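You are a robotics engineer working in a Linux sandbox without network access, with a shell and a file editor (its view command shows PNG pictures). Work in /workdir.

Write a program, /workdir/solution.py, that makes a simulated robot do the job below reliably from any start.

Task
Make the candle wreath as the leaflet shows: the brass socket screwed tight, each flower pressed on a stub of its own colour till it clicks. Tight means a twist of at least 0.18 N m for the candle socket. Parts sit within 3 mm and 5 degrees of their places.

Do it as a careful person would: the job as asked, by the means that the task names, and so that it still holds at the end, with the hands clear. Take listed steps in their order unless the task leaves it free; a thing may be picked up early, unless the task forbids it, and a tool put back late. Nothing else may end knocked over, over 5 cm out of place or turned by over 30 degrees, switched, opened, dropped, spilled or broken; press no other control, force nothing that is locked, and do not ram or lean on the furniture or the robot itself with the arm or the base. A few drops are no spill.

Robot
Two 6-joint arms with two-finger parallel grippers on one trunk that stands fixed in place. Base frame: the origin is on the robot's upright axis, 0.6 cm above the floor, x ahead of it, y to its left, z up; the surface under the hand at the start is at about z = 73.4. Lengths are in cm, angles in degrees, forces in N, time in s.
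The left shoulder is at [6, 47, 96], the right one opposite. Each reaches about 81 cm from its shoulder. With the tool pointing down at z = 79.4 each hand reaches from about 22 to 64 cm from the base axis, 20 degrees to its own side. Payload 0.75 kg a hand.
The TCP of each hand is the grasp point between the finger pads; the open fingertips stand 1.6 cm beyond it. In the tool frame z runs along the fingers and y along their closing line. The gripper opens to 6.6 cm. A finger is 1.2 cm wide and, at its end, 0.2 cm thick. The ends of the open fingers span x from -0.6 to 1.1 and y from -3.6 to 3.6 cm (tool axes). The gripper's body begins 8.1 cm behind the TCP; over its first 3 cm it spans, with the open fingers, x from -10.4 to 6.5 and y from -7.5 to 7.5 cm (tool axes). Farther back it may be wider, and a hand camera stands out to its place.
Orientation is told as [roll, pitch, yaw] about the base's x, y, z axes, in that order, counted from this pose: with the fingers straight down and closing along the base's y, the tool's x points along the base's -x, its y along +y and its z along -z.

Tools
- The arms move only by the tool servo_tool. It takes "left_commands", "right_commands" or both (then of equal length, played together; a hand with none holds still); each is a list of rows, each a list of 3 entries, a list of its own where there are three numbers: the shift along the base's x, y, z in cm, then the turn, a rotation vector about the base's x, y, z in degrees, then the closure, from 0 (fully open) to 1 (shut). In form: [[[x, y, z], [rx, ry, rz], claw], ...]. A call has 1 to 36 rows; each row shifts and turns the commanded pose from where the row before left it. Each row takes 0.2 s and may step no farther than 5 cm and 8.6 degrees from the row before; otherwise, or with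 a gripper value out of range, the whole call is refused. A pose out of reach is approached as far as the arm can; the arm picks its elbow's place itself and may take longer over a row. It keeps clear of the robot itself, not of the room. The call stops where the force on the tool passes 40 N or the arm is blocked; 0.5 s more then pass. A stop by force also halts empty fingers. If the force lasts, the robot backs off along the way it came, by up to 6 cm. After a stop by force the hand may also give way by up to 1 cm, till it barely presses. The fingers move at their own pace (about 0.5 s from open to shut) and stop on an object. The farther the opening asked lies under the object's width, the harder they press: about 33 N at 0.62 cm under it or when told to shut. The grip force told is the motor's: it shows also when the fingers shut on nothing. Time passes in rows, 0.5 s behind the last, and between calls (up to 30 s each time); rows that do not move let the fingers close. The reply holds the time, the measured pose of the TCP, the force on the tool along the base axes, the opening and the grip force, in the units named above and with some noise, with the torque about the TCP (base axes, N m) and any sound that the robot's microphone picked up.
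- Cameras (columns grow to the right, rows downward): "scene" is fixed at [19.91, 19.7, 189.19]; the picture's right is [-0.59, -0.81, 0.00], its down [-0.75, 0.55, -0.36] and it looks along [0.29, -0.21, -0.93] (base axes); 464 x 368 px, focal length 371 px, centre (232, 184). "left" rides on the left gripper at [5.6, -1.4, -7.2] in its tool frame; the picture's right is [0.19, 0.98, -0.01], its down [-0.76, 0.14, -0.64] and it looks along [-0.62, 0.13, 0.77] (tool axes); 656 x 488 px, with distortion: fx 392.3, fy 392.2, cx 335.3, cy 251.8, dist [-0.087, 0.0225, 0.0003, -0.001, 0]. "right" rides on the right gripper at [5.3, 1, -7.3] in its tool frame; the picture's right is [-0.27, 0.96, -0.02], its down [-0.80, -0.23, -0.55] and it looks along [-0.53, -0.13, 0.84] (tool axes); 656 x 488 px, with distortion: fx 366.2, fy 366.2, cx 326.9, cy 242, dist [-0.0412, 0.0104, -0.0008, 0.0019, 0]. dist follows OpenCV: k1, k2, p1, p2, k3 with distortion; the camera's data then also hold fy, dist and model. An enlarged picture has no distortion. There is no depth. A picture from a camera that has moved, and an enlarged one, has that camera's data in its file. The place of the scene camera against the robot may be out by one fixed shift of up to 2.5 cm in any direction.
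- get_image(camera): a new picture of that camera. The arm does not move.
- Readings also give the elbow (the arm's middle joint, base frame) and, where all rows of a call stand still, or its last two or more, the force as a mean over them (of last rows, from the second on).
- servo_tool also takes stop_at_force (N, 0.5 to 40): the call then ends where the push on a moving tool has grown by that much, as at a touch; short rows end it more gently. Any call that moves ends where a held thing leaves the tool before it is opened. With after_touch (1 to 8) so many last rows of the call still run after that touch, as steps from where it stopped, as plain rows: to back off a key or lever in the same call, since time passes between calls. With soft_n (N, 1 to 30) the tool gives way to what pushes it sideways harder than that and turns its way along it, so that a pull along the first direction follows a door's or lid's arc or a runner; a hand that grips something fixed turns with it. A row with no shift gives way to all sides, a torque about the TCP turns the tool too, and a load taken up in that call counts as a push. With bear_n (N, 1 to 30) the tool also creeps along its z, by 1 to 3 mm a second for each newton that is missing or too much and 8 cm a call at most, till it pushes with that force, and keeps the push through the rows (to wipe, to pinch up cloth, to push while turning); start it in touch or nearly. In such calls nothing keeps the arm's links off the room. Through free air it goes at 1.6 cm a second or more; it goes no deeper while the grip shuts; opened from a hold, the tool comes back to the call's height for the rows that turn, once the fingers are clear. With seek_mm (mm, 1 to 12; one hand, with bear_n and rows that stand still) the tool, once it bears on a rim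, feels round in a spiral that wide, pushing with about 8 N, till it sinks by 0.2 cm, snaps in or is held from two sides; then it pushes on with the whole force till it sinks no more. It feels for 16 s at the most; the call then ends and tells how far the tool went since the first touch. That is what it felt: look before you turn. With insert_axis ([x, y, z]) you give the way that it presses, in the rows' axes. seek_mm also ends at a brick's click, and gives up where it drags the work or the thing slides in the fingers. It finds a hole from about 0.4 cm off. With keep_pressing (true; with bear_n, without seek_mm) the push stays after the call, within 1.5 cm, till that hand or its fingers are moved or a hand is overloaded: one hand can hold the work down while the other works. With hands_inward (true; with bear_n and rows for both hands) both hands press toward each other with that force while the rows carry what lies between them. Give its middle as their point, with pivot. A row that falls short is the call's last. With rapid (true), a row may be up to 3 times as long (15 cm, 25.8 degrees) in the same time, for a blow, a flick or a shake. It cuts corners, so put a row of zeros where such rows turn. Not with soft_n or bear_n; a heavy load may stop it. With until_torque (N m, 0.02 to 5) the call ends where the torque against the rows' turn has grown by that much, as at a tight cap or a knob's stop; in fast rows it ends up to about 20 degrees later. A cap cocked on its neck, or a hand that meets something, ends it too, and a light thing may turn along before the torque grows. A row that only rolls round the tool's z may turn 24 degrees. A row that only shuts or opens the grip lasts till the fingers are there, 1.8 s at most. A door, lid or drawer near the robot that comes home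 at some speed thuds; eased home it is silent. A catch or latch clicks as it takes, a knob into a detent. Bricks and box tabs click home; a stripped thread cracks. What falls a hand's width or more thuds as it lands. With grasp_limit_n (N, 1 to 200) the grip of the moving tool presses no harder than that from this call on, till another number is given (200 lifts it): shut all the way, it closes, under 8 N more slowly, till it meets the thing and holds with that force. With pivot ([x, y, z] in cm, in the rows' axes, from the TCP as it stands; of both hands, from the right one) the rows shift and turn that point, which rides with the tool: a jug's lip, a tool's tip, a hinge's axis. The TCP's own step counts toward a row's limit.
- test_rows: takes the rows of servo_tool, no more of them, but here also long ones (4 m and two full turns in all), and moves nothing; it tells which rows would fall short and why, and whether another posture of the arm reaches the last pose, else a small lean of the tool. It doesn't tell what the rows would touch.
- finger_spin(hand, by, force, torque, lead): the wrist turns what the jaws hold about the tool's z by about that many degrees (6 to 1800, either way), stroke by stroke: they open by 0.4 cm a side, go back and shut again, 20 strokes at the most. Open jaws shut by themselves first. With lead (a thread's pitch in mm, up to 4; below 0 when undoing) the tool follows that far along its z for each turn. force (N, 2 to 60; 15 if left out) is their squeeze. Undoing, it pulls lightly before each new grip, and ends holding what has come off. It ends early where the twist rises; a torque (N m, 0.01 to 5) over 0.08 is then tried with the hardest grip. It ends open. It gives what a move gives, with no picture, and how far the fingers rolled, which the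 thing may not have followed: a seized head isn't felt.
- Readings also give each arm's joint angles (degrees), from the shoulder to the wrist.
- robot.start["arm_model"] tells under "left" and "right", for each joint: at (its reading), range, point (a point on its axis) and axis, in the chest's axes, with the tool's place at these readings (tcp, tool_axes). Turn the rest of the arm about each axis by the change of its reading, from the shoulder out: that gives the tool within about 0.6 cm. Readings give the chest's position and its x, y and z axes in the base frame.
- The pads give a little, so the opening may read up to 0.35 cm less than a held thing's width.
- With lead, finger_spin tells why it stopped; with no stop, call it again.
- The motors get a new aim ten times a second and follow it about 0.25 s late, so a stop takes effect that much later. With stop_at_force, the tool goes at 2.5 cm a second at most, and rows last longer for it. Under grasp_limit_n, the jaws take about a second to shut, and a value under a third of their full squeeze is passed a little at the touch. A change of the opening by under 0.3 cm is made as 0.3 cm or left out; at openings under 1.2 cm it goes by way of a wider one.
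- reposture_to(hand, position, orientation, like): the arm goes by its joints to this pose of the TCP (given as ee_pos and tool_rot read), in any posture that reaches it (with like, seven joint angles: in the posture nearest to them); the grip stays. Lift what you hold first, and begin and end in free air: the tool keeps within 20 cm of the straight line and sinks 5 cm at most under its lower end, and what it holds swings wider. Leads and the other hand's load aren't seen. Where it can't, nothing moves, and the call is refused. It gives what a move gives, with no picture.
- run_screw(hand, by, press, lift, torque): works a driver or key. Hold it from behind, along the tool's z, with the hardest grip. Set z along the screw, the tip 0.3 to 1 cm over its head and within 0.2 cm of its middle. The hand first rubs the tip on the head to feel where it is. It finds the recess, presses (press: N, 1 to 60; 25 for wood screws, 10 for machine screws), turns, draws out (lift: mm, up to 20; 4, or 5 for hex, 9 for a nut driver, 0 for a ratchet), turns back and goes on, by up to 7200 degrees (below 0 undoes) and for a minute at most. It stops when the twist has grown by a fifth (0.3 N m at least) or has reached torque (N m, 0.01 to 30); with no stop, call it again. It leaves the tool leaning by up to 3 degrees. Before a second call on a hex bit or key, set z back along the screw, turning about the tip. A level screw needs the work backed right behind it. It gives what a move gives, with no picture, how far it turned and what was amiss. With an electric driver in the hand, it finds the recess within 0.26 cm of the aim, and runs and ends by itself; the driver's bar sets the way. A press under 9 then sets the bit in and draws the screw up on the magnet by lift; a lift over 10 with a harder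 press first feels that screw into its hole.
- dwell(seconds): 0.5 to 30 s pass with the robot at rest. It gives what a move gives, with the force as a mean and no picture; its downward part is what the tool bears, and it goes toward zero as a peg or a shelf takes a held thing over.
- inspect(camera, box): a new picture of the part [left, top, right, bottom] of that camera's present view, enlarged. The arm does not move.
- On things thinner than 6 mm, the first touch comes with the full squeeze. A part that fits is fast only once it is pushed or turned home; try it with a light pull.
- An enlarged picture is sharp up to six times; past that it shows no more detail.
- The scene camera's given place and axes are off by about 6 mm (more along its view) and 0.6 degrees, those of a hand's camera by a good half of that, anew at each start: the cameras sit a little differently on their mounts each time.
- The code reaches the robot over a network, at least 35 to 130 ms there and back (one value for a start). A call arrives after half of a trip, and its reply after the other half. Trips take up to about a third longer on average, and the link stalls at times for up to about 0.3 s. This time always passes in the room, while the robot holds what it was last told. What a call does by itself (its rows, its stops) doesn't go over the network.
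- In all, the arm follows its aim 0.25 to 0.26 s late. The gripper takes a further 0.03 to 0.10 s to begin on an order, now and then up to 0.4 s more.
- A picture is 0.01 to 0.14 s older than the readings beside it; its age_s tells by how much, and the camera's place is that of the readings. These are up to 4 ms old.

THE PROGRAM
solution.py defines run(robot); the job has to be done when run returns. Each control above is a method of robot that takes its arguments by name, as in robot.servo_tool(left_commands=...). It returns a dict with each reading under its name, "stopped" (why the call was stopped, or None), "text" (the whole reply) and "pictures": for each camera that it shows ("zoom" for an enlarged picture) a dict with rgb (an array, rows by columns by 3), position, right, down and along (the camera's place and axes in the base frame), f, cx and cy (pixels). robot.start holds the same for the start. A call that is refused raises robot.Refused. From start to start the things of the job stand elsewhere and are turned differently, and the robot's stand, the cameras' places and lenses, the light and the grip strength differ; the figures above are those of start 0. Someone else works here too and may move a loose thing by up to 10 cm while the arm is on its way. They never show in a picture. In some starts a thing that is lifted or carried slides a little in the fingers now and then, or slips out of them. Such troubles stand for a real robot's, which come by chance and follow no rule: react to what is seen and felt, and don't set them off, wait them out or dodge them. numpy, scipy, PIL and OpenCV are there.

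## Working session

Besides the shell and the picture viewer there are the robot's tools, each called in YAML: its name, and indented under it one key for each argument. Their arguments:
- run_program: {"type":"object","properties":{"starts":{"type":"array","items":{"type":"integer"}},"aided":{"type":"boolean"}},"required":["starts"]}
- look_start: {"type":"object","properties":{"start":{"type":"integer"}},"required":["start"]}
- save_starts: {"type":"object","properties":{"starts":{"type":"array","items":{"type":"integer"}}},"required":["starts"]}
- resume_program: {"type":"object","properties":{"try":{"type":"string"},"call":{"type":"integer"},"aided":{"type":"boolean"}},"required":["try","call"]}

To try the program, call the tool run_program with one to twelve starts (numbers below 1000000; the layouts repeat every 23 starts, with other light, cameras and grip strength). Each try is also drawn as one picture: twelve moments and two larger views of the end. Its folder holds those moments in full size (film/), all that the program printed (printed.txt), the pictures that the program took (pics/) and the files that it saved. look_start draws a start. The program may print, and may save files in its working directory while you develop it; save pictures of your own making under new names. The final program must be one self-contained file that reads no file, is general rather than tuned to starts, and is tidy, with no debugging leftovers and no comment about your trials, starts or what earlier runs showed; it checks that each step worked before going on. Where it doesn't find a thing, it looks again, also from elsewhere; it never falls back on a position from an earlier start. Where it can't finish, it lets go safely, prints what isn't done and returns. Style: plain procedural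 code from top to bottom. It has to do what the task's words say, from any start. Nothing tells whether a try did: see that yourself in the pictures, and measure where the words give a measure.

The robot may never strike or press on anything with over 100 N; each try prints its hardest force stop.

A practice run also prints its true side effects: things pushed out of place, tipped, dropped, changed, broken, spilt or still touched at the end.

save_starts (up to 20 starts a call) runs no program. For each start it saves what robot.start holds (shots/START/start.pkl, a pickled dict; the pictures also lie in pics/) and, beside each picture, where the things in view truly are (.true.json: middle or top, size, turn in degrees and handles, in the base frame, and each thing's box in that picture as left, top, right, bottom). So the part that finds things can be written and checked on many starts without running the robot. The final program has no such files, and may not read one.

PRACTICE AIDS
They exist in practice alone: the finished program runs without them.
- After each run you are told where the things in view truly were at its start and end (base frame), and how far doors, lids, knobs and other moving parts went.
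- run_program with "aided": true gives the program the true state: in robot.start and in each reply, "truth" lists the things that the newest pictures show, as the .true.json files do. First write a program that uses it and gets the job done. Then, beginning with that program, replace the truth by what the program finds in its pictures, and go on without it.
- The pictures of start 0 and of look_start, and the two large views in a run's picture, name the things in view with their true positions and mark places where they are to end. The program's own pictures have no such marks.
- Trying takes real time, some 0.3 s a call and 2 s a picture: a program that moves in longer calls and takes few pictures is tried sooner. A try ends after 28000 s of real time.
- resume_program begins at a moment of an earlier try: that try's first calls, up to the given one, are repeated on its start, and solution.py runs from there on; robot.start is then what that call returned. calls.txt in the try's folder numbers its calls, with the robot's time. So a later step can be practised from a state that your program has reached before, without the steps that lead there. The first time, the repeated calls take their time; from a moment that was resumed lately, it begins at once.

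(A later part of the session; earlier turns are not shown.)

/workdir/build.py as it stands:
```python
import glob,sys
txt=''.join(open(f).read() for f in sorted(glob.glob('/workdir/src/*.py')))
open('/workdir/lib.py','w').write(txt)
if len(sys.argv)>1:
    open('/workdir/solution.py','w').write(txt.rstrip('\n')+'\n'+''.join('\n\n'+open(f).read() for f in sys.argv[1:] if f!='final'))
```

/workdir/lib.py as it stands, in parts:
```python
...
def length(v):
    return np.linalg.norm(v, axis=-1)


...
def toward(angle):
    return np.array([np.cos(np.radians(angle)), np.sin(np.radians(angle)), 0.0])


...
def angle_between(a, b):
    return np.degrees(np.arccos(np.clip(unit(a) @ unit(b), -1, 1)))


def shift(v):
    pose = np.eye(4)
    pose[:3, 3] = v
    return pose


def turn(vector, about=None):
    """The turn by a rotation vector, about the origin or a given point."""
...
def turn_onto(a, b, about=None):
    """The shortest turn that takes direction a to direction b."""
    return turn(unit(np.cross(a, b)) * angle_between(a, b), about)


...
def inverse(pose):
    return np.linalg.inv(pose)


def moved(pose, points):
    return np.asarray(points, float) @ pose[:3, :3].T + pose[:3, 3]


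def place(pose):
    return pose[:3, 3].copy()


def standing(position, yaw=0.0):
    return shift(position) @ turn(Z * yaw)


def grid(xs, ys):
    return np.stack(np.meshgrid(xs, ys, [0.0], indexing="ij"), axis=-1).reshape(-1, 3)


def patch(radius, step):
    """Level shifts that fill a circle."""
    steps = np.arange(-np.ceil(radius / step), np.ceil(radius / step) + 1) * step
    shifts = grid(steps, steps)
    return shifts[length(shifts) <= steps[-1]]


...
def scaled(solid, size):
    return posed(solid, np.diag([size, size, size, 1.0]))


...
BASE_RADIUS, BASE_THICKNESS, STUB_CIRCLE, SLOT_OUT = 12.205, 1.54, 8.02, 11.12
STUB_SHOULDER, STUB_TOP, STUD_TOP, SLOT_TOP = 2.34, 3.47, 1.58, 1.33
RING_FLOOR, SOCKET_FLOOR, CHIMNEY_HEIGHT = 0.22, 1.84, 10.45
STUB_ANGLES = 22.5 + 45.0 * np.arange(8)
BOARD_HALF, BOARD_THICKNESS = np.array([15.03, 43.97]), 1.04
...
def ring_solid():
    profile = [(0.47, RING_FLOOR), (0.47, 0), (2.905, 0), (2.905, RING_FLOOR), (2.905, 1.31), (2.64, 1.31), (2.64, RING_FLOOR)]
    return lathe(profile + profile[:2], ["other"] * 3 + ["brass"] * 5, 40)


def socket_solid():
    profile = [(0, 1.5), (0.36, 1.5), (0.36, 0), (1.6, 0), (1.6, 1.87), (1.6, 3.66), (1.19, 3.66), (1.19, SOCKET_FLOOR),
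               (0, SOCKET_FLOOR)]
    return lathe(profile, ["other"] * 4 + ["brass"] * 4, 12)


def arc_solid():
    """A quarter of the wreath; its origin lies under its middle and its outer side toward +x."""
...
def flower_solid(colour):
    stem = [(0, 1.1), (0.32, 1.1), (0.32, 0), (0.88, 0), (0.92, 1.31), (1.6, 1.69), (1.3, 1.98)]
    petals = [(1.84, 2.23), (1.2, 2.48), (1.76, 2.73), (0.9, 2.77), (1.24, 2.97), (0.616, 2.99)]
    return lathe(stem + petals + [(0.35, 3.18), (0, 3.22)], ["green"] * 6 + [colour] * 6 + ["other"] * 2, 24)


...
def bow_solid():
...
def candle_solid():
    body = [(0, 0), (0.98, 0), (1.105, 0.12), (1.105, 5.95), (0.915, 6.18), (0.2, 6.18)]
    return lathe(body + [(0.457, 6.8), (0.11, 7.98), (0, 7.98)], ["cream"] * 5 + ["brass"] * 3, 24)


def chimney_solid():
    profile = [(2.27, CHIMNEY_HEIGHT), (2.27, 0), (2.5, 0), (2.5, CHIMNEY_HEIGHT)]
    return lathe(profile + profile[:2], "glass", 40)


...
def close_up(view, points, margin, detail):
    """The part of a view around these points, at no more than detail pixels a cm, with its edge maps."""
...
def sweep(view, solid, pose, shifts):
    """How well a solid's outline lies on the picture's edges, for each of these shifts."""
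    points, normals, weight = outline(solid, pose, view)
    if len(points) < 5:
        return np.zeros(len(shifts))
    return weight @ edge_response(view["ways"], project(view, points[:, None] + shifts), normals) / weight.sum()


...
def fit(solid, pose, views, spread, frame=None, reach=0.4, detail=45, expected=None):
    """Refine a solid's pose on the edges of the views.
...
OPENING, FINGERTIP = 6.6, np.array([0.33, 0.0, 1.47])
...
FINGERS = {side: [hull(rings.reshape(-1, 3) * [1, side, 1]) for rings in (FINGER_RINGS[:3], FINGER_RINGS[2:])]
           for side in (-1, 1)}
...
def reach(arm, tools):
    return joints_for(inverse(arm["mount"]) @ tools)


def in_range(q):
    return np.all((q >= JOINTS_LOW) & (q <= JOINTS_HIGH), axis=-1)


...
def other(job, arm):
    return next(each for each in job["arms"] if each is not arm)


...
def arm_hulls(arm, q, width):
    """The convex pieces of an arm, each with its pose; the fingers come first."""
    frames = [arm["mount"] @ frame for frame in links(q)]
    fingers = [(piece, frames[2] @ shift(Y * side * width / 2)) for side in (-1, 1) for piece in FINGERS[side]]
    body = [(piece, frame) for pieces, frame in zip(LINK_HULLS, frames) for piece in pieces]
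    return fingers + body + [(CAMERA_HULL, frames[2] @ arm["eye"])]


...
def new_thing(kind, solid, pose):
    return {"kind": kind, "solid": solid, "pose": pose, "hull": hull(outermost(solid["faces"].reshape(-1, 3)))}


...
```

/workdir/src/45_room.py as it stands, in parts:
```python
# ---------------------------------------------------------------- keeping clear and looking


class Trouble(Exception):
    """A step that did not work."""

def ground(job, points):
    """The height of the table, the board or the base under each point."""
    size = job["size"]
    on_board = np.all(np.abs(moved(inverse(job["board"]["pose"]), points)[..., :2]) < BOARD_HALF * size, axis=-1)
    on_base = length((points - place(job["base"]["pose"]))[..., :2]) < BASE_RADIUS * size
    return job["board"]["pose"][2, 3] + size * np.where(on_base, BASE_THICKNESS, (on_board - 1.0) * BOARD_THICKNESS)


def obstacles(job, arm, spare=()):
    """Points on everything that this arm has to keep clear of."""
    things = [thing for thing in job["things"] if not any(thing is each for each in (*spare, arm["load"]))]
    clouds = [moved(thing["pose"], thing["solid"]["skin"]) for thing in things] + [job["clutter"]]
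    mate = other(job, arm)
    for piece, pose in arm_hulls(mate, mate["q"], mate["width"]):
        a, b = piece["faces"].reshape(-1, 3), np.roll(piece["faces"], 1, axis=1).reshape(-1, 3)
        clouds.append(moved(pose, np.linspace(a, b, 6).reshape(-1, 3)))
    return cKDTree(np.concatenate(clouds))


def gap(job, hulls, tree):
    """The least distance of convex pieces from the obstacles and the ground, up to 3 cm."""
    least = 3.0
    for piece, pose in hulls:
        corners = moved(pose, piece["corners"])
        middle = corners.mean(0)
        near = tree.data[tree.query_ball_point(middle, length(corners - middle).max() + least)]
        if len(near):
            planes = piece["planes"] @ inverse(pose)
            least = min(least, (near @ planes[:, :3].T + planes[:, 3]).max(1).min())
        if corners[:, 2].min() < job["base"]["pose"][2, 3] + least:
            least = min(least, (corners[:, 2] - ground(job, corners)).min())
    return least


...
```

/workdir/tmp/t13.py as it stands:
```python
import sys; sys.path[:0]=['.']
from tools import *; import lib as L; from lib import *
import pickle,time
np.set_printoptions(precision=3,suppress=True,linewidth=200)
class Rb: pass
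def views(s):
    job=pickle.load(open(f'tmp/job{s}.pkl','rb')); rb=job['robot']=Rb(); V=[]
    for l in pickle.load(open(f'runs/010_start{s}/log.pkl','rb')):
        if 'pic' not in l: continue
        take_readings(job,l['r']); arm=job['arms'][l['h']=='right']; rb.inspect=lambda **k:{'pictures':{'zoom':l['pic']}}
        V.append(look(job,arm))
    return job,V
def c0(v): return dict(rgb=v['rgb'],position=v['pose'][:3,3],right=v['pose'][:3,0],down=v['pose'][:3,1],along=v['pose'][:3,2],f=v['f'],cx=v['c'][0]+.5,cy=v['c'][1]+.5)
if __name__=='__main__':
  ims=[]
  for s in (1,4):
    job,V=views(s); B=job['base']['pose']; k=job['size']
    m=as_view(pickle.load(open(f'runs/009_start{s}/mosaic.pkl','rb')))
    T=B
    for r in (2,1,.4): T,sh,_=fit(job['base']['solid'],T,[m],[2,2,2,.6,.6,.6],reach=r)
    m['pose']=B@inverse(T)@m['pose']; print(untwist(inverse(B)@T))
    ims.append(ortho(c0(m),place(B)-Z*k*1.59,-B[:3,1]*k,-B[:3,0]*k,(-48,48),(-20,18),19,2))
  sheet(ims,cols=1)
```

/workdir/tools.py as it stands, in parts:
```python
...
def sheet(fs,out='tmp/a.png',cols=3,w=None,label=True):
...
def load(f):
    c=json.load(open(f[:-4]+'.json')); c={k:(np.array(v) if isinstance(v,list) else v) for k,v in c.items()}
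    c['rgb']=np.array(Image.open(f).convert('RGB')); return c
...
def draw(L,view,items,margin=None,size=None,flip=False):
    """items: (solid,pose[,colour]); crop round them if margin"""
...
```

View /workdir/tmp/a.png

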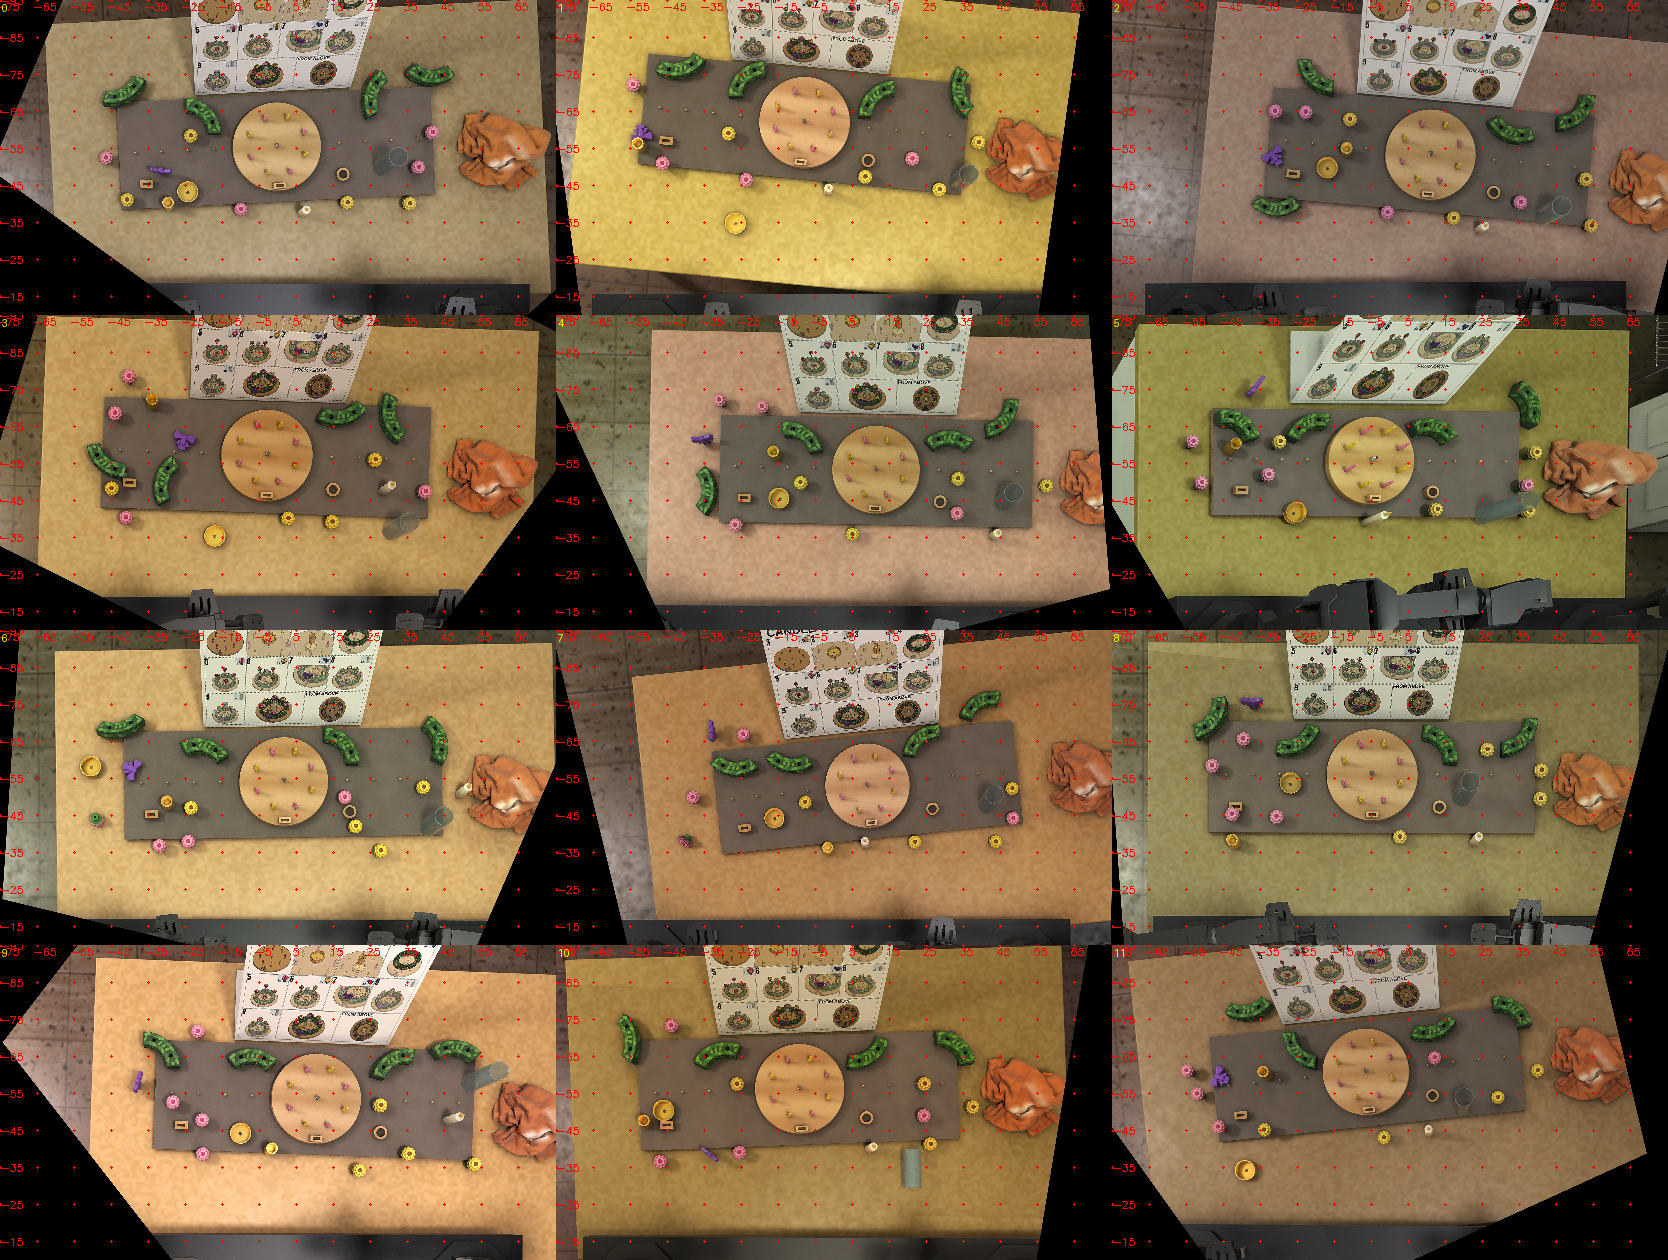

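```bash
cd /workdir && cat > src/60_grips.py <<'E'
# ---------------------------------------------------------------- planning grips
# A hold is where the fingers may close on a part: middle, closing line, width and how poor a hold it is.
# A grip is a tool pose in the part's frame. A part's "likes" are the turns that leave it looking the same.

PAD = np.array([0.33, 0.0, 1.1])
HOVER, LIFT, REGRIP_COST = 4.0, 3.0, 7.0


def grips_on(solid, holds, size):
    grips = []
    for middle, across, width, poor in holds:
        upright = shift(np.multiply(middle, size))
        upright[:3, :3] = np.transpose([np.cross(across, -Z), across, -Z])
        for lean in np.arange(0, 360, 7.5):
            tool = upright @ turn(Y * lean) @ shift(-PAD)
            skin = moved(inverse(tool), solid["skin"])
            skin[:, 1] = np.abs(skin[:, 1]) - width * size / 2
            if min((skin @ piece["planes"][:, :3].T + piece["planes"][:, 3]).max(1).min() for piece in FINGERS[1]) > -0.1:
                grips += [(upright @ turn(Y * lean) @ turn(Z * roll) @ shift(-PAD), width * size, poor) for roll in (0, 180)]
    return dict(zip(("grips", "widths", "poor"), map(np.array, zip(*grips))))


def kit(size):
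    """For each kind of part: its solid, its grips, its likes and the ways it can rest on a table."""
    spins = [turn(Z * angle) for angle in range(0, 360, 15)]
    over = turn(X * 180, Z * CHIMNEY_HEIGHT * size / 2)
    flower = [(Z * 2.2, Y, 3.7, 0), (Z * 0.7, Y, 1.8, 3)], spins, [-Z, X * 1.8 - Z, Z]
    kinds = {
        "ring": (ring_solid(), [(Z * 0.7, Y, 5.81, 0), (Z * 0.95, Y, 5.81, 0.5)], spins, [-Z, Z, X]),
        "socket": (socket_solid(), [(Z * 2.5, Y, 3.09, 0), (Z * 1.7, Y, 3.09, 0.5)], spins[::2], [-Z, X, Z]),
        "arc": (arc_solid(), [((toward(angle) - X) * STUB_CIRCLE + Z * 1.1, toward(angle), 3.62, (angle / 20) ** 2)
                              for angle in range(-32, 33, 8)], spins[:1], [-Z]),
        "pink flower": (flower_solid("pink"), *flower),
        "yellow flower": (flower_solid("yellow"), *flower),
        "bow": (bow_solid(), [(Z * 3.0, Y, 1.2, 0)] + [([0, y, 3.38], X, 6.0, 2) for y in (-0.25, 0.25)],
                spins[::12], [-Z, Y]),
        "candle": (candle_solid(), [(Z * z, Y, 2.21, abs(z - 4.2) / 3) for z in (3.2, 4.2, 5.2)], spins, [-Z, X]),
        "chimney": (chimney_solid(), [(Z * z, Y, 5.0, abs(z - 6.5) / 3) for z in (5.2, 6.5, 8, 9.3)],
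                    spins + [over @ spin for spin in spins], [-Z, X])}
    made = {}
    for kind, (solid, holds, likes, downs) in kinds.items():
        solid = scaled(solid, size)
        middle = solid["skin"].mean(0)
        rests = [turn_onto(down + 1e-9 * X, -Z) @ shift(-middle) for down in downs]
        rests = [shift(-Z * moved(rest, solid["faces"])[..., 2].min()) @ rest for rest in rests]
        made[kind] = dict(new_thing(kind, solid, None), likes=np.array(likes), rests=rests, middle=middle,
                          radius=length(solid["skin"] - middle).max(), **grips_on(solid, holds, size))
    return made


def middle_of(part, pose=None):
    return moved(part["pose"] if pose is None else pose, part["middle"])


def strain(q, tools):
    """How awkward these postures are: a straight elbow or wrist, a rolled forearm or a leaning hand."""
    lean = np.degrees(np.arccos(np.clip(-tools[..., 2, 2], -1, 1)))
    cost = ((np.maximum(50 - q[..., 2], 0) / 14) ** 2 + (np.maximum(40 - q[..., 4], 0) / 16) ** 2 + (q[..., 3] / 70) ** 2
            + (q[..., 5] / 130) ** 2 + (lean / 35) ** 2 + (tools[..., 2, 1] / 0.3) ** 2)
    return np.where(in_range(q), cost, np.inf)


def options(arm, part, pose, lift, allowed):
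    """The grips with which an arm reaches a part at this pose: their numbers, tool poses and costs."""
    tools = (pose @ part["likes"])[:, None] @ part["grips"]
    like, grip = np.nonzero((tools[..., 2, 2] < -0.3) & (np.abs(tools[..., 2, 1]) < 0.4) & allowed)
    tools = tools[like, grip]
    cost = np.max([strain(reach(arm, each), each) for each in (tools, shift(Z * lift) @ tools)], axis=0)
    good = np.isfinite(cost) & in_range(reach(arm, tools @ shift(-Z * HOVER)))
    return grip[good], tools[good], cost[good]


def room_for(job, arm, tool, width, lift, around, itself):
    """The widest opening with which the hand can come to this grip, leave it and lift it, or None."""
    way_in = reach(arm, np.array([tool @ shift(-Z * back) for back in (0, HOVER / 2, HOVER)]))
    way_up = reach(arm, np.array([shift(Z * up) @ tool for up in (lift / 2, lift)]))
    checks = [(q, around) for q in (*way_in, *way_up)] + [(q, itself) for q in way_in]
    if any(gap(job, arm_hulls(arm, q, 0)[4:], tree) < 0.9 for q, tree in checks):
        return None
    for opening in np.minimum(width + np.array([2.0, 1.3, 0.7]), OPENING):
        if all(gap(job, arm_hulls(arm, q, opening)[:4], tree) > 0.12 for q, tree in checks):
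            return opening
    return None


def cheapest_chain(job, part, stations, allowed):
    """The cheapest carries that take a part from the first station to the last, by way of any others.

    A station is a pose with the height from which it is entered and a cost. Only the allowed grips may
    bring the part to the last one.
    """
    count, last = len(part["grips"]), len(stations) - 1
    found = [(k * count, s, *options(arm, part, pose, lift, allowed if s == last else True))
             for k, arm in enumerate(job["arms"]) for s, (pose, lift, _) in enumerate(stations)]
    key = np.concatenate([first + grip for first, _, grip, _, _ in found])
    at = np.concatenate([np.full(len(grip), s) for _, s, grip, _, _ in found])
    tools = np.concatenate([each[3] for each in found])
    cost = np.concatenate([each[4] + stations[each[1]][2] for each in found]) + (part["poor"][key % count] + REGRIP_COST) / 2
    around, openings = obstacles(job, None, [part]), {}
    for _ in range(1500):
        left = np.where(np.arange(last + 1) == last, 0.0, np.inf)
        for _ in range(4):
            held = np.full(2 * count, np.inf)
            np.minimum.at(held, key, cost + left[at])
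            np.minimum.at(left, at, cost + held[key])
        if not np.isfinite(left[0]):
            break
        chain = []
        while not chain or at[chain[-1]] != last:
            chain.append(np.where(at == (at[chain[-1]] if chain else 0), cost + held[key], np.inf).argmin())
            chain.append(np.where(key == key[chain[-1]], cost + left[at], np.inf).argmin())
        for i in set(chain) - set(openings):
            pose, lift, _ = stations[at[i]]
            openings[i] = room_for(job, job["arms"][key[i] // count], tools[i], part["widths"][key[i] % count], lift,
                                   around, cKDTree(moved(pose, part["solid"]["skin"])))
            cost[i] += np.inf if openings[i] is None else 0
        if all(openings[i] for i in chain):
            return left[0], [{"arm": job["arms"][key[i] // count], "width": part["widths"][key[i] % count],
                              "take": tools[i], "wide": openings[i], "give": tools[j], "loose": openings[j],
                              "lift": stations[at[j]][1], "goal": stations[at[j]][0]} for i, j in zip(chain[::2], chain[1::2])]
    return np.inf, []


def free_spots(job, part):
    """Free places on the table in front of the board: some that both arms reach, and one near each arm."""
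    spots = grid(np.arange(26, 50), np.arange(-36, 37))
    spots[:, 2] = ground(job, spots).min()
    margin = -moved(inverse(job["board"]["pose"]), spots)[:, 0] - BOARD_HALF[0] * job["size"]
    room = np.minimum(obstacles(job, None, [part]).query(spots + Z)[0], margin + 2) - part["radius"]
    chosen = []
    for wish in ([31, 0], [31, 0], [31, 0], [33, 18], [33, -18]):
        cost = length(spots[:, :2] - wish) / 3 - np.minimum(room, 6)
        best = np.where(room > 2.5, cost, np.inf).argmin()
        chosen += [spots[best]] * int(room[best] > 2.5)
        room[length(spots - spots[best]) < 5] = 0
    return chosen


def plan(job, part, seat, lift, allowed=True):
    """The cost and the carries that bring a part to its seat, putting it down in between if need be."""
    ends = [(part["pose"], LIFT, 0), (seat, lift, 0)]
    cost, carries = cheapest_chain(job, part, ends, allowed)
    if cost < 2 * REGRIP_COST + 2:
        return cost, carries
    stops = [(standing(spot, yaw) @ rest, LIFT, 1.5 * (face > 0)) for spot in free_spots(job, part)
             for face, rest in enumerate(part["rests"])
             for yaw in range(0, 360 if abs(rest[2, 2]) < 0.99 else 360 // len(part["likes"]), 15)]
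    return cheapest_chain(job, part, ends[:1] + stops + ends[1:], allowed)


E
python3 - <<'E'
p='/workdir/src/45_room.py'; s=open(p).read()
a=s.index("def obstacles("); b=s.index("def gap(")
s=s[:a]+'''def obstacles(job, arm, spare=()):
    """Points on the things in the room but the spared ones; for a given arm, on the other arm as well."""
    things = [thing for thing in job["things"] if not any(thing is each for each in (*spare, arm and arm["load"]))]
    clouds = [moved(thing["pose"], thing["solid"]["skin"]) for thing in things] + [job["clutter"], STAND]
    if arm:
        mate = other(job, arm)
        for piece, pose in arm_hulls(mate, mate["q"], mate["width"]):
            a, b = piece["faces"].reshape(-1, 3), np.roll(piece["faces"], 1, axis=1).reshape(-1, 3)
            clouds.append(moved(pose, np.linspace(a, b, 6).reshape(-1, 3)))
    return cKDTree(np.concatenate(clouds))


'''+s[b:]
s=s.replace('''keeping clear and looking

''','''keeping clear and looking

STAND = grid(np.arange(10, 20), np.arange(-68, 69)) + Z * 83.5

''')
open(p,'w').write(s)
E
python3 build.py; cat > exp/aid.py <<'E'
NAMES={'leafy arc':'arc','brass drip ring':'ring','battery candle':'candle','clear chimney':'chimney','purple bow':'bow','pink silk flower':'pink flower','yellow silk flower':'yellow flower'}
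def parts_from_truth(job,mosaic,truth):
    job['kit']=kit(job['size']); job['parts']=[]
    for t in truth:
        if t['name'] not in NAMES: continue
        p=dict(job['kit'][NAMES[t['name']]]); c=np.array(t['centre']); c[2]=max(ground(job,c),ground(job,c+patch(6,1)).max() if t['foot_top_z'][0]>job['board']['pose'][2,3]-.4 else 0)
        if t['foot_top_z'][0]<c[2]-.6 and t['tilt']<1: c[2]-=BOARD_THICKNESS*job['size']
        v=close_up(mosaic,c[None],9,8); sh=patch(1.6,.2); best=(-1,None)
        for f,rest in enumerate(p['rests']):
            if (f>0)!=(t['tilt']>30): continue
            for yaw in range(0,360 if abs(rest[2,2])<.99 else 360//len(p['likes']),8):
                P=standing(c,yaw)@rest; sc=sweep(v,p['solid'],P,sh)
                if sc.max()>best[0]: best=(sc.max(),shift(sh[sc.argmax()])@P)
        p['pose'],share,_=fit(p['solid'],best[1],[mosaic],[.5,.5,0,0,0,5] if t['tilt']<1 or t['tilt']>30 else [.5,.5,.5,8,8,5])
        job['parts'].append(p); job['things'].append(p)
E
cat > tmp/t19.py <<'E'
import sys; sys.path[:0]=['.','tmp']
from t13 import *
exec(open('exp/aid.py').read())
job,m,truth,out=pickle.load(open('runs/014_start%s/close.pkl'%sys.argv[1],'rb')); k=job['size']
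t=time.time(); parts_from_truth(job,m,truth); print(time.time()-t)
sheet([draw(L,m,[(p['solid'],p['pose'])],1,200) for p in job['parts']],cols=8)
B=job['base']['pose']
for p in job['parts']:
    kd=p['kind']
    seats={'ring':[(B,3)],'arc':[(B@standing(toward(a)*STUB_CIRCLE*k,a),4.5) for a in (45,135,225,315)],'bow':[(B@standing(-X*SLOT_OUT*k,90),3)],'candle':[(B@shift(Z*2),3)],'chimney':[(B,11.5)]}.get(kd) or [(B@shift((toward(a)*STUB_CIRCLE+Z*STUB_SHOULDER)*k),2.5) for a in STUB_ANGLES[kd[0]=='y'::2]]
    for s,l in seats:
        t=time.time(); c,ch=plan(job,p,s,l); print(kd,place(p['pose']),place(s),'%.1f'%c,[(x['arm']['hand'][0],int(angle_between(x['take'][:3,2],-Z)),int(angle_between(x['give'][:3,2],-Z))) for x in ch],'%.1fs'%(time.time()-t))
E
python3 tmp/t19.py 7
```

```text
1.545076608657837
arc [59.008 26.563 74.842] [59.008 -3.56  76.278] inf [] 1.3s
arc [59.008 26.563 74.842] [48.48  -4.554 76.278] inf [] 1.3s
arc [59.008 26.563 74.842] [ 49.474 -15.082  76.278] inf [] 1.4s
arc [59.008 26.563 74.842] [ 60.002 -14.088  76.278] inf [] 1.5s
arc [59.915 11.77  74.842] [59.008 -3.56  76.278] inf [] 0.2s
arc [59.915 11.77  74.842] [48.48  -4.554 76.278] inf [] 0.2s
arc [59.915 11.77  74.842] [ 49.474 -15.082  76.278] inf [] 0.2s
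arc [59.915 11.77  74.842] [ 60.002 -14.088  76.278] inf [] 0.3s
arc [ 67.055 -23.584  74.842] [59.008 -3.56  76.278] inf [] 0.4s
arc [ 67.055 -23.584  74.842] [48.48  -4.554 76.278] inf [] 0.5s
arc [ 67.055 -23.584  74.842] [ 49.474 -15.082  76.278] inf [] 0.3s
arc [ 67.055 -23.584  74.842] [ 60.002 -14.088  76.278] inf [] 0.3s
arc [ 77.01  -39.796  73.872] [59.008 -3.56  76.278] inf [] 0.2s
arc [ 77.01  -39.796  73.872] [48.48  -4.554 76.278] inf [] 0.2s
arc [ 77.01  -39.796  73.872] [ 49.474 -15.082  76.278] inf [] 0.2s
arc [ 77.01  -39.796  73.872] [ 60.002 -14.088  76.278] inf [] 0.2s
ring [45.795 15.825 74.842] [54.241 -9.321 76.278] 14.4 [('l', 0, 0), ('r', 14, 14)] 0.3s
candle [38.645 -8.494 73.872] [54.241 -9.321 78.278] 7.4 [('r', 14, 14)] 0.0s
chimney [ 49.007 -41.621  74.842] [54.241 -9.321 76.278] 7.9 [('r', 15, 14)] 0.0s
bow [69.031 32.22  73.872] [ 43.919 -10.295  76.278] 11.0 [('l', 37, 37)] 0.0s
pink flower [68.294 23.892 73.872] [60.85  -5.822 78.46 ] 18.8 [('l', 30, 29), ('r', 30, 29)] 0.3s
pink flower [68.294 23.892 73.872] [50.743 -2.712 78.46 ] 8.7 [('l', 30, 29)] 0.1s
pink flower [68.294 23.892 73.872] [ 47.632 -12.819  78.46 ] 15.7 [('l', 30, 29), ('r', 0, 0)] 0.6s
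pink flower [68.294 23.892 73.872] [ 57.739 -15.93   78.46 ] 16.4 [('l', 30, 29), ('r', 7, 7)] 0.3s
yellow flower [ 52.734 -47.975  74.842] [56.441 -2.174 78.46 ] 9.6 [('r', 29, 29)] 0.0s
yellow flower [ 52.734 -47.975  74.842] [47.094 -7.121 78.46 ] 7.7 [('r', 7, 7)] 0.3s
yellow flower [ 52.734 -47.975  74.842] [ 52.041 -16.468  78.46 ] 7.4 [('r', 7, 7)] 0.2s
yellow flower [ 52.734 -47.975  74.842] [ 61.388 -11.52   78.46 ] 8.9 [('r', 22, 22)] 0.0s
pink flower [41.429 39.369 74.583] [60.85  -5.822 78.46 ] 19.3 [('l', 6, 6), ('r', 23, 37)] 0.3s
pink flower [41.429 39.369 74.583] [50.743 -2.712 78.46 ] 11.6 [('l', 8, 52)] 0.0s
pink flower [41.429 39.369 74.583] [ 47.632 -12.819  78.46 ] 12.2 [('l', 8, 52)] 0.0s
pink flower [41.429 39.369 74.583] [ 57.739 -15.93   78.46 ] 19.8 [('l', 6, 6), ('r', 38, 22)] 0.9s
yellow flower [ 38.926 -21.943  73.872] [56.441 -2.174 78.46 ] 9.7 [('r', 30, 29)] 0.0s
yellow flower [ 38.926 -21.943  73.872] [47.094 -7.121 78.46 ] 7.1 [('r', 0, 0)] 0.0s
yellow flower [ 38.926 -21.943  73.872] [ 52.041 -16.468  78.46 ] 7.0 [('r', 0, 0)] 0.0s
yellow flower [ 38.926 -21.943  73.872] [ 61.388 -11.52   78.46 ] 9.0 [('r', 22, 22)] 0.0s
pink flower [ 44.799 -48.116  74.842] [60.85  -5.822 78.46 ] 10.1 [('r', 29, 29)] 0.0s
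pink flower [ 44.799 -48.116  74.842] [50.743 -2.712 78.46 ] 8.2 [('r', 14, 14)] 0.0s
pink flower [ 44.799 -48.116  74.842] [ 47.632 -12.819  78.46 ] 7.0 [('r', 0, 0)] 0.1s
pink flower [ 44.799 -48.116  74.842] [ 57.739 -15.93   78.46 ] 7.6 [('r', 7, 7)] 0.0s
yellow flower [ 38.745 -43.659  73.872] [56.441 -2.174 78.46 ] 9.9 [('r', 30, 29)] 0.1s
yellow flower [ 38.745 -43.659  73.872] [47.094 -7.121 78.46 ] 7.3 [('r', 0, 0)] 0.0s
yellow flower [ 38.745 -43.659  73.872] [ 52.041 -16.468  78.46 ] 7.1 [('r', 0, 0)] 0.0s
yellow flower [ 38.745 -43.659  73.872] [ 61.388 -11.52   78.46 ] 9.3 [('r', 22, 22)] 0.0s
pink flower [51.502 37.586 73.872] [60.85  -5.822 78.46 ] 16.4 [('l', 0, 0), ('r', 30, 29)] 0.2s
pink flower [51.502 37.586 73.872] [50.743 -2.712 78.46 ] 9.6 [('l', 29, 29)] 0.0s
pink flower [51.502 37.586 73.872] [ 47.632 -12.819  78.46 ] 12.4 [('l', 45, 44)] 0.1s
pink flower [51.502 37.586 73.872] [ 57.739 -15.93   78.46 ] 14.4 [('l', 0, 0), ('r', 14, 14)] 0.2s
yellow flower [49.624  7.322 74.842] [56.441 -2.174 78.46 ] 10.0 [('r', 37, 37)] 0.1s
yellow flower [49.624  7.322 74.842] [47.094 -7.121 78.46 ] 9.1 [('l', 29, 29)] 0.0s
yellow flower [49.624  7.322 74.842] [ 52.041 -16.468  78.46 ] 10.7 [('r', 37, 37)] 0.1s
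yellow flower [49.624  7.322 74.842] [ 61.388 -11.52   78.46 ] 10.1 [('r', 37, 37)] 0.1s
```

View /workdir/tmp/a.png

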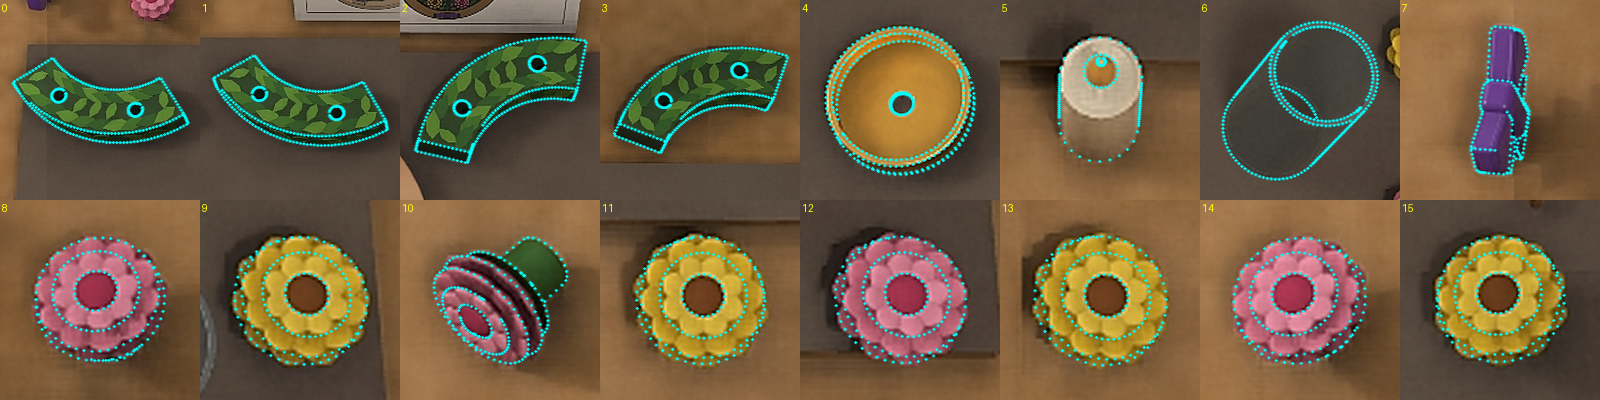

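```bash
cd /workdir && cat > tmp/t20.py <<'E'
import sys; sys.path[:0]=['.','tmp']
from t13 import *
exec(open('exp/aid.py').read())
job,m,truth,out=pickle.load(open('runs/014_start7/close.pkl','rb')); k=job['size']
parts_from_truth(job,m,truth)
for kd,p in job['kit'].items(): print(kd,len(p['grips']),p['radius'],p['middle'],len(p['solid']['faces']),len(p['solid']['edge']),len(p['solid']['skin']))
p=job['parts'][0]; B=job['base']['pose']
for pose in (p['pose'],B@standing(toward(225)*STUB_CIRCLE*k,225)):
  for arm in job['arms']:
    g,t,c=options(arm,p,pose,3,True); print(len(g))
    if len(g):
        i=c.argmin(); q=reach(arm,t[i]); A=obstacles(job,None,[p]); I=cKDTree(moved(pose,p['solid']['skin']))
        print(c[i],q,[gap(job,[h],tr) for tr in (A,I) for h in arm_hulls(arm,q,5.4)])
E
python3 tmp/t20.py
```

```text
ring 192 2.829893433192509 [0.006 0.002 0.396] 640 920 1052
socket 192 2.2576937638794963 [ 0.006 -0.004  1.723] 168 504 762
arc 426 6.434709197073496 [-0.716  0.001  0.979] 312 938 2146
pink flower 148 1.9956216604985355 [0.002 0.001 1.823] 624 1128 607
yellow flower 148 1.9956216604985355 [0.002 0.001 1.823] 624 1128 607
bow 288 3.0758420640863 [-0.002  0.002  2.289] 232 850 1091
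candle 288 4.279181345784 [-0.002 -0.001  3.106] 336 888 583
chimney 384 5.399921036480853 [-0.     0.     4.872] 400 4520 5208
136
0.1595847401013153 [-22.707  58.653  49.971  -5.311  65.641  42.57 ] [np.float64(2.6721580417368216), np.float64(-0.2601890907999973), np.float64(2.6462922701519034), np.float64(0.2505404155069648), 3.0, 3.0, 3.0, 3.0, 3.0, 3.0, 3.0, np.float64(2.7865137215904667), np.float64(0.5935452049401988), np.float64(2.735656414608414), np.float64(0.5935452023970811), 3.0, 3.0, 3.0, 3.0, 3.0, 3.0, 3.0]
0
9
2.472564800747022 [-50.572  64.702  46.585 -31.074  29.223  42.97 ] [np.float64(0.10237041700902694), np.float64(-0.14075718180936292), np.float64(1.3928166632042647), np.float64(0.41046007460322187), 3.0, 3.0, 3.0, np.float64(0.9040267618597113), 3.0, 3.0, np.float64(1.599916893552745), np.float64(2.155509004660793), np.float64(0.4104600695085594), np.float64(2.4883436668480456), np.float64(0.41046007460322187), 3.0, 3.0, 3.0, 3.0, 3.0, 3.0, 3.0]
161
0.09367587211142789 [32.241 54.705 54.748  0.237 70.514 39.783] [np.float64(2.8662123482185162), np.float64(0.655642955209359), np.float64(2.6899659358711308), np.float64(0.6556429564749635), 3.0, 3.0, 3.0, 3.0, 3.0, 3.0, 3.0, 3.0, np.float64(0.6556429568347966), 3.0, np.float64(0.655642958173928), 3.0, 3.0, 3.0, 3.0, 3.0, 3.0, 3.0]
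```

```bash
cd /workdir && cat >> tmp/t20.py <<'E'
        print([room_for(job,arm,t[i],3.4,4.5,A,I) for i in np.argsort(c)[:10]])
        for b in (0,2,4):
            q=reach(arm,t[i]@shift(-Z*b)); print(np.array([gap(job,[h],tr) for tr in (A,I) for h in arm_hulls(arm,q,5.4)]))
print(cheapest_chain(job,job['parts'][2],[(job['parts'][2]['pose'],3,0),(pose,4.5,0)],True)[0])
E
python3 tmp/t20.py | tail -12 | cut -c1-200
```

```text
2.472564800747022 [-50.572  64.702  46.585 -31.074  29.223  42.97 ] [np.float64(0.10237041700902694), np.float64(-0.14075718180936292), np.float64(1.3928166632042647), np.float64(0.41046007460322187),
[None, None, None, None, None, None, None, None, None]
[ 0.102 -0.141  1.393  0.41   3.     3.     3.     0.904  3.     3.     1.6    2.156  0.41   2.488  0.41   3.     3.     3.     3.     3.     3.     3.   ]
[0.602 0.497 1.562 1.188 3.    3.    3.    2.904 3.    3.    3.    3.    0.939 3.    0.837 3.    3.    3.    3.    3.    3.    3.   ]
[1.328 1.363 2.565 1.12  3.    3.    3.    3.    3.    3.    3.    3.    1.686 3.    2.018 3.    3.    3.    3.    3.    3.    3.   ]
161
0.09367587211142789 [32.241 54.705 54.748  0.237 70.514 39.783] [np.float64(2.8662123482185162), np.float64(0.655642955209359), np.float64(2.6899659358711308), np.float64(0.6556429564749635), 3.0, 3.0
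[np.float64(5.4), np.float64(5.4), np.float64(5.4), np.float64(5.4), np.float64(5.4), np.float64(5.4), np.float64(5.4), np.float64(5.4), np.float64(5.4), np.float64(5.4)]
[2.866 0.656 2.69  0.656 3.    3.    3.    3.    3.    3.    3.    3.    0.656 3.    0.656 3.    3.    3.    3.    3.    3.    3.   ]
[3.    2.19  3.    1.995 3.    3.    3.    3.    3.    3.    3.    3.    0.933 3.    0.84  3.    3.    3.    3.    3.    3.    3.   ]
[3.    2.308 3.    2.138 3.    3.    3.    3.    3.    3.    3.    3.    2.697 3.    2.697 3.    3.    3.    3.    3.    3.    3.   ]
inf
```

```bash
cd /workdir && sed -i "s/^t=time.time(); parts_from_truth/del job['things'][3:]; t=time.time(); parts_from_truth/" tmp/t19.py && python3 tmp/t19.py 7 | grep -v flower;  python3 tmp/t19.py 4 | grep -v flower
```

```text
1.6075975894927979
arc [59.008 26.563 74.842] [59.008 -3.56  76.278] 19.5 [('l', 0, 0), ('l', 37, 37)] 0.2s
arc [59.008 26.563 74.842] [48.48  -4.554 76.278] 14.9 [('l', 0, 0), ('r', 7, 7)] 0.2s
arc [59.008 26.563 74.842] [ 49.474 -15.082  76.278] 15.1 [('l', 0, 0), ('r', 0, 0)] 0.2s
arc [59.008 26.563 74.842] [ 60.002 -14.088  76.278] 15.3 [('l', 0, 0), ('r', 14, 14)] 0.2s
arc [59.915 11.77  74.842] [59.008 -3.56  76.278] 24.7 [('l', 30, 29), ('l', 37, 37)] 0.5s
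arc [59.915 11.77  74.842] [48.48  -4.554 76.278] 18.6 [('l', 30, 29), ('r', 7, 7)] 0.3s
arc [59.915 11.77  74.842] [ 49.474 -15.082  76.278] 18.0 [('l', 30, 29), ('r', 0, 0)] 0.2s
arc [59.915 11.77  74.842] [ 60.002 -14.088  76.278] 18.3 [('l', 30, 29), ('r', 14, 14)] 0.2s
arc [ 67.055 -23.584  74.842] [59.008 -3.56  76.278] 23.9 [('r', 22, 22), ('l', 37, 37)] 0.3s
arc [ 67.055 -23.584  74.842] [48.48  -4.554 76.278] 11.2 [('r', 22, 22)] 0.0s
arc [ 67.055 -23.584  74.842] [ 49.474 -15.082  76.278] 18.4 [('r', 22, 22), ('r', 0, 0)] 0.2s
arc [ 67.055 -23.584  74.842] [ 60.002 -14.088  76.278] 22.9 [('r', 22, 22), ('r', 7, 7)] 2.6s
arc [ 77.01  -39.796  73.872] [59.008 -3.56  76.278] inf [] 0.2s
arc [ 77.01  -39.796  73.872] [48.48  -4.554 76.278] inf [] 0.2s
arc [ 77.01  -39.796  73.872] [ 49.474 -15.082  76.278] inf [] 0.2s
arc [ 77.01  -39.796  73.872] [ 60.002 -14.088  76.278] inf [] 0.2s
ring [45.795 15.825 74.842] [54.241 -9.321 76.278] 14.4 [('l', 0, 0), ('r', 14, 14)] 0.3s
candle [38.645 -8.494 73.872] [54.241 -9.321 78.278] 7.4 [('r', 14, 14)] 0.0s
chimney [ 49.007 -41.621  74.842] [54.241 -9.321 76.278] 7.9 [('r', 15, 14)] 0.0s
bow [69.031 32.22  73.872] [ 43.919 -10.295  76.278] 11.0 [('l', 37, 37)] 0.0s
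1.4018499851226807
arc [48.095 33.056 74.845] [58.882 -5.906 77.282] 21.4 [('l', 0, 0), ('r', 37, 37)] 0.4s
arc [48.095 33.056 74.845] [48.171 -5.687 77.282] 14.2 [('l', 0, 0), ('r', 7, 7)] 0.2s
arc [48.095 33.056 74.845] [ 47.951 -16.399  77.282] 14.6 [('l', 0, 0), ('r', 0, 0)] 0.1s
arc [48.095 33.056 74.845] [ 58.663 -16.618  77.282] 15.0 [('l', 0, 0), ('r', 7, 7)] 0.2s
arc [62.797  7.773 75.827] [58.882 -5.906 77.282] inf [] 0.1s
arc [62.797  7.773 75.827] [48.171 -5.687 77.282] inf [] 0.1s
arc [62.797  7.773 75.827] [ 47.951 -16.399  77.282] inf [] 0.1s
arc [62.797  7.773 75.827] [ 58.663 -16.618  77.282] inf [] 0.1s
arc [ 61.724 -30.387  75.827] [58.882 -5.906 77.282] 21.3 [('r', 0, 0), ('r', 37, 37)] 0.2s
arc [ 61.724 -30.387  75.827] [48.171 -5.687 77.282] 8.7 [('r', 0, 0)] 0.0s
arc [ 61.724 -30.387  75.827] [ 47.951 -16.399  77.282] 8.0 [('r', 7, 7)] 0.0s
arc [ 61.724 -30.387  75.827] [ 58.663 -16.618  77.282] 7.6 [('r', 7, 7)] 0.0s
arc [ 66.243 -45.048  75.827] [58.882 -5.906 77.282] 22.0 [('r', 7, 7), ('r', 37, 37)] 0.3s
arc [ 66.243 -45.048  75.827] [48.171 -5.687 77.282] 13.5 [('r', 15, 14)] 0.0s
arc [ 66.243 -45.048  75.827] [ 47.951 -16.399  77.282] 8.1 [('r', 14, 14)] 0.0s
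arc [ 66.243 -45.048  75.827] [ 58.663 -16.618  77.282] 7.6 [('r', 14, 14)] 0.0s
ring [45.973 14.378 75.827] [ 53.417 -11.152  77.282] 14.1 [('l', 0, 0), ('r', 7, 7)] 0.3s
candle [ 36.199 -42.303  74.845] [ 53.417 -11.152  79.282] 7.8 [('r', 7, 7)] 0.0s
chimney [ 45.014 -44.849  75.827] [ 53.417 -11.152  77.282] 7.7 [('r', 15, 14)] 0.0s
bow [61.277 34.018 74.845] [ 42.915 -10.937  77.282] 11.2 [('l', 37, 37)] 0.0s
```

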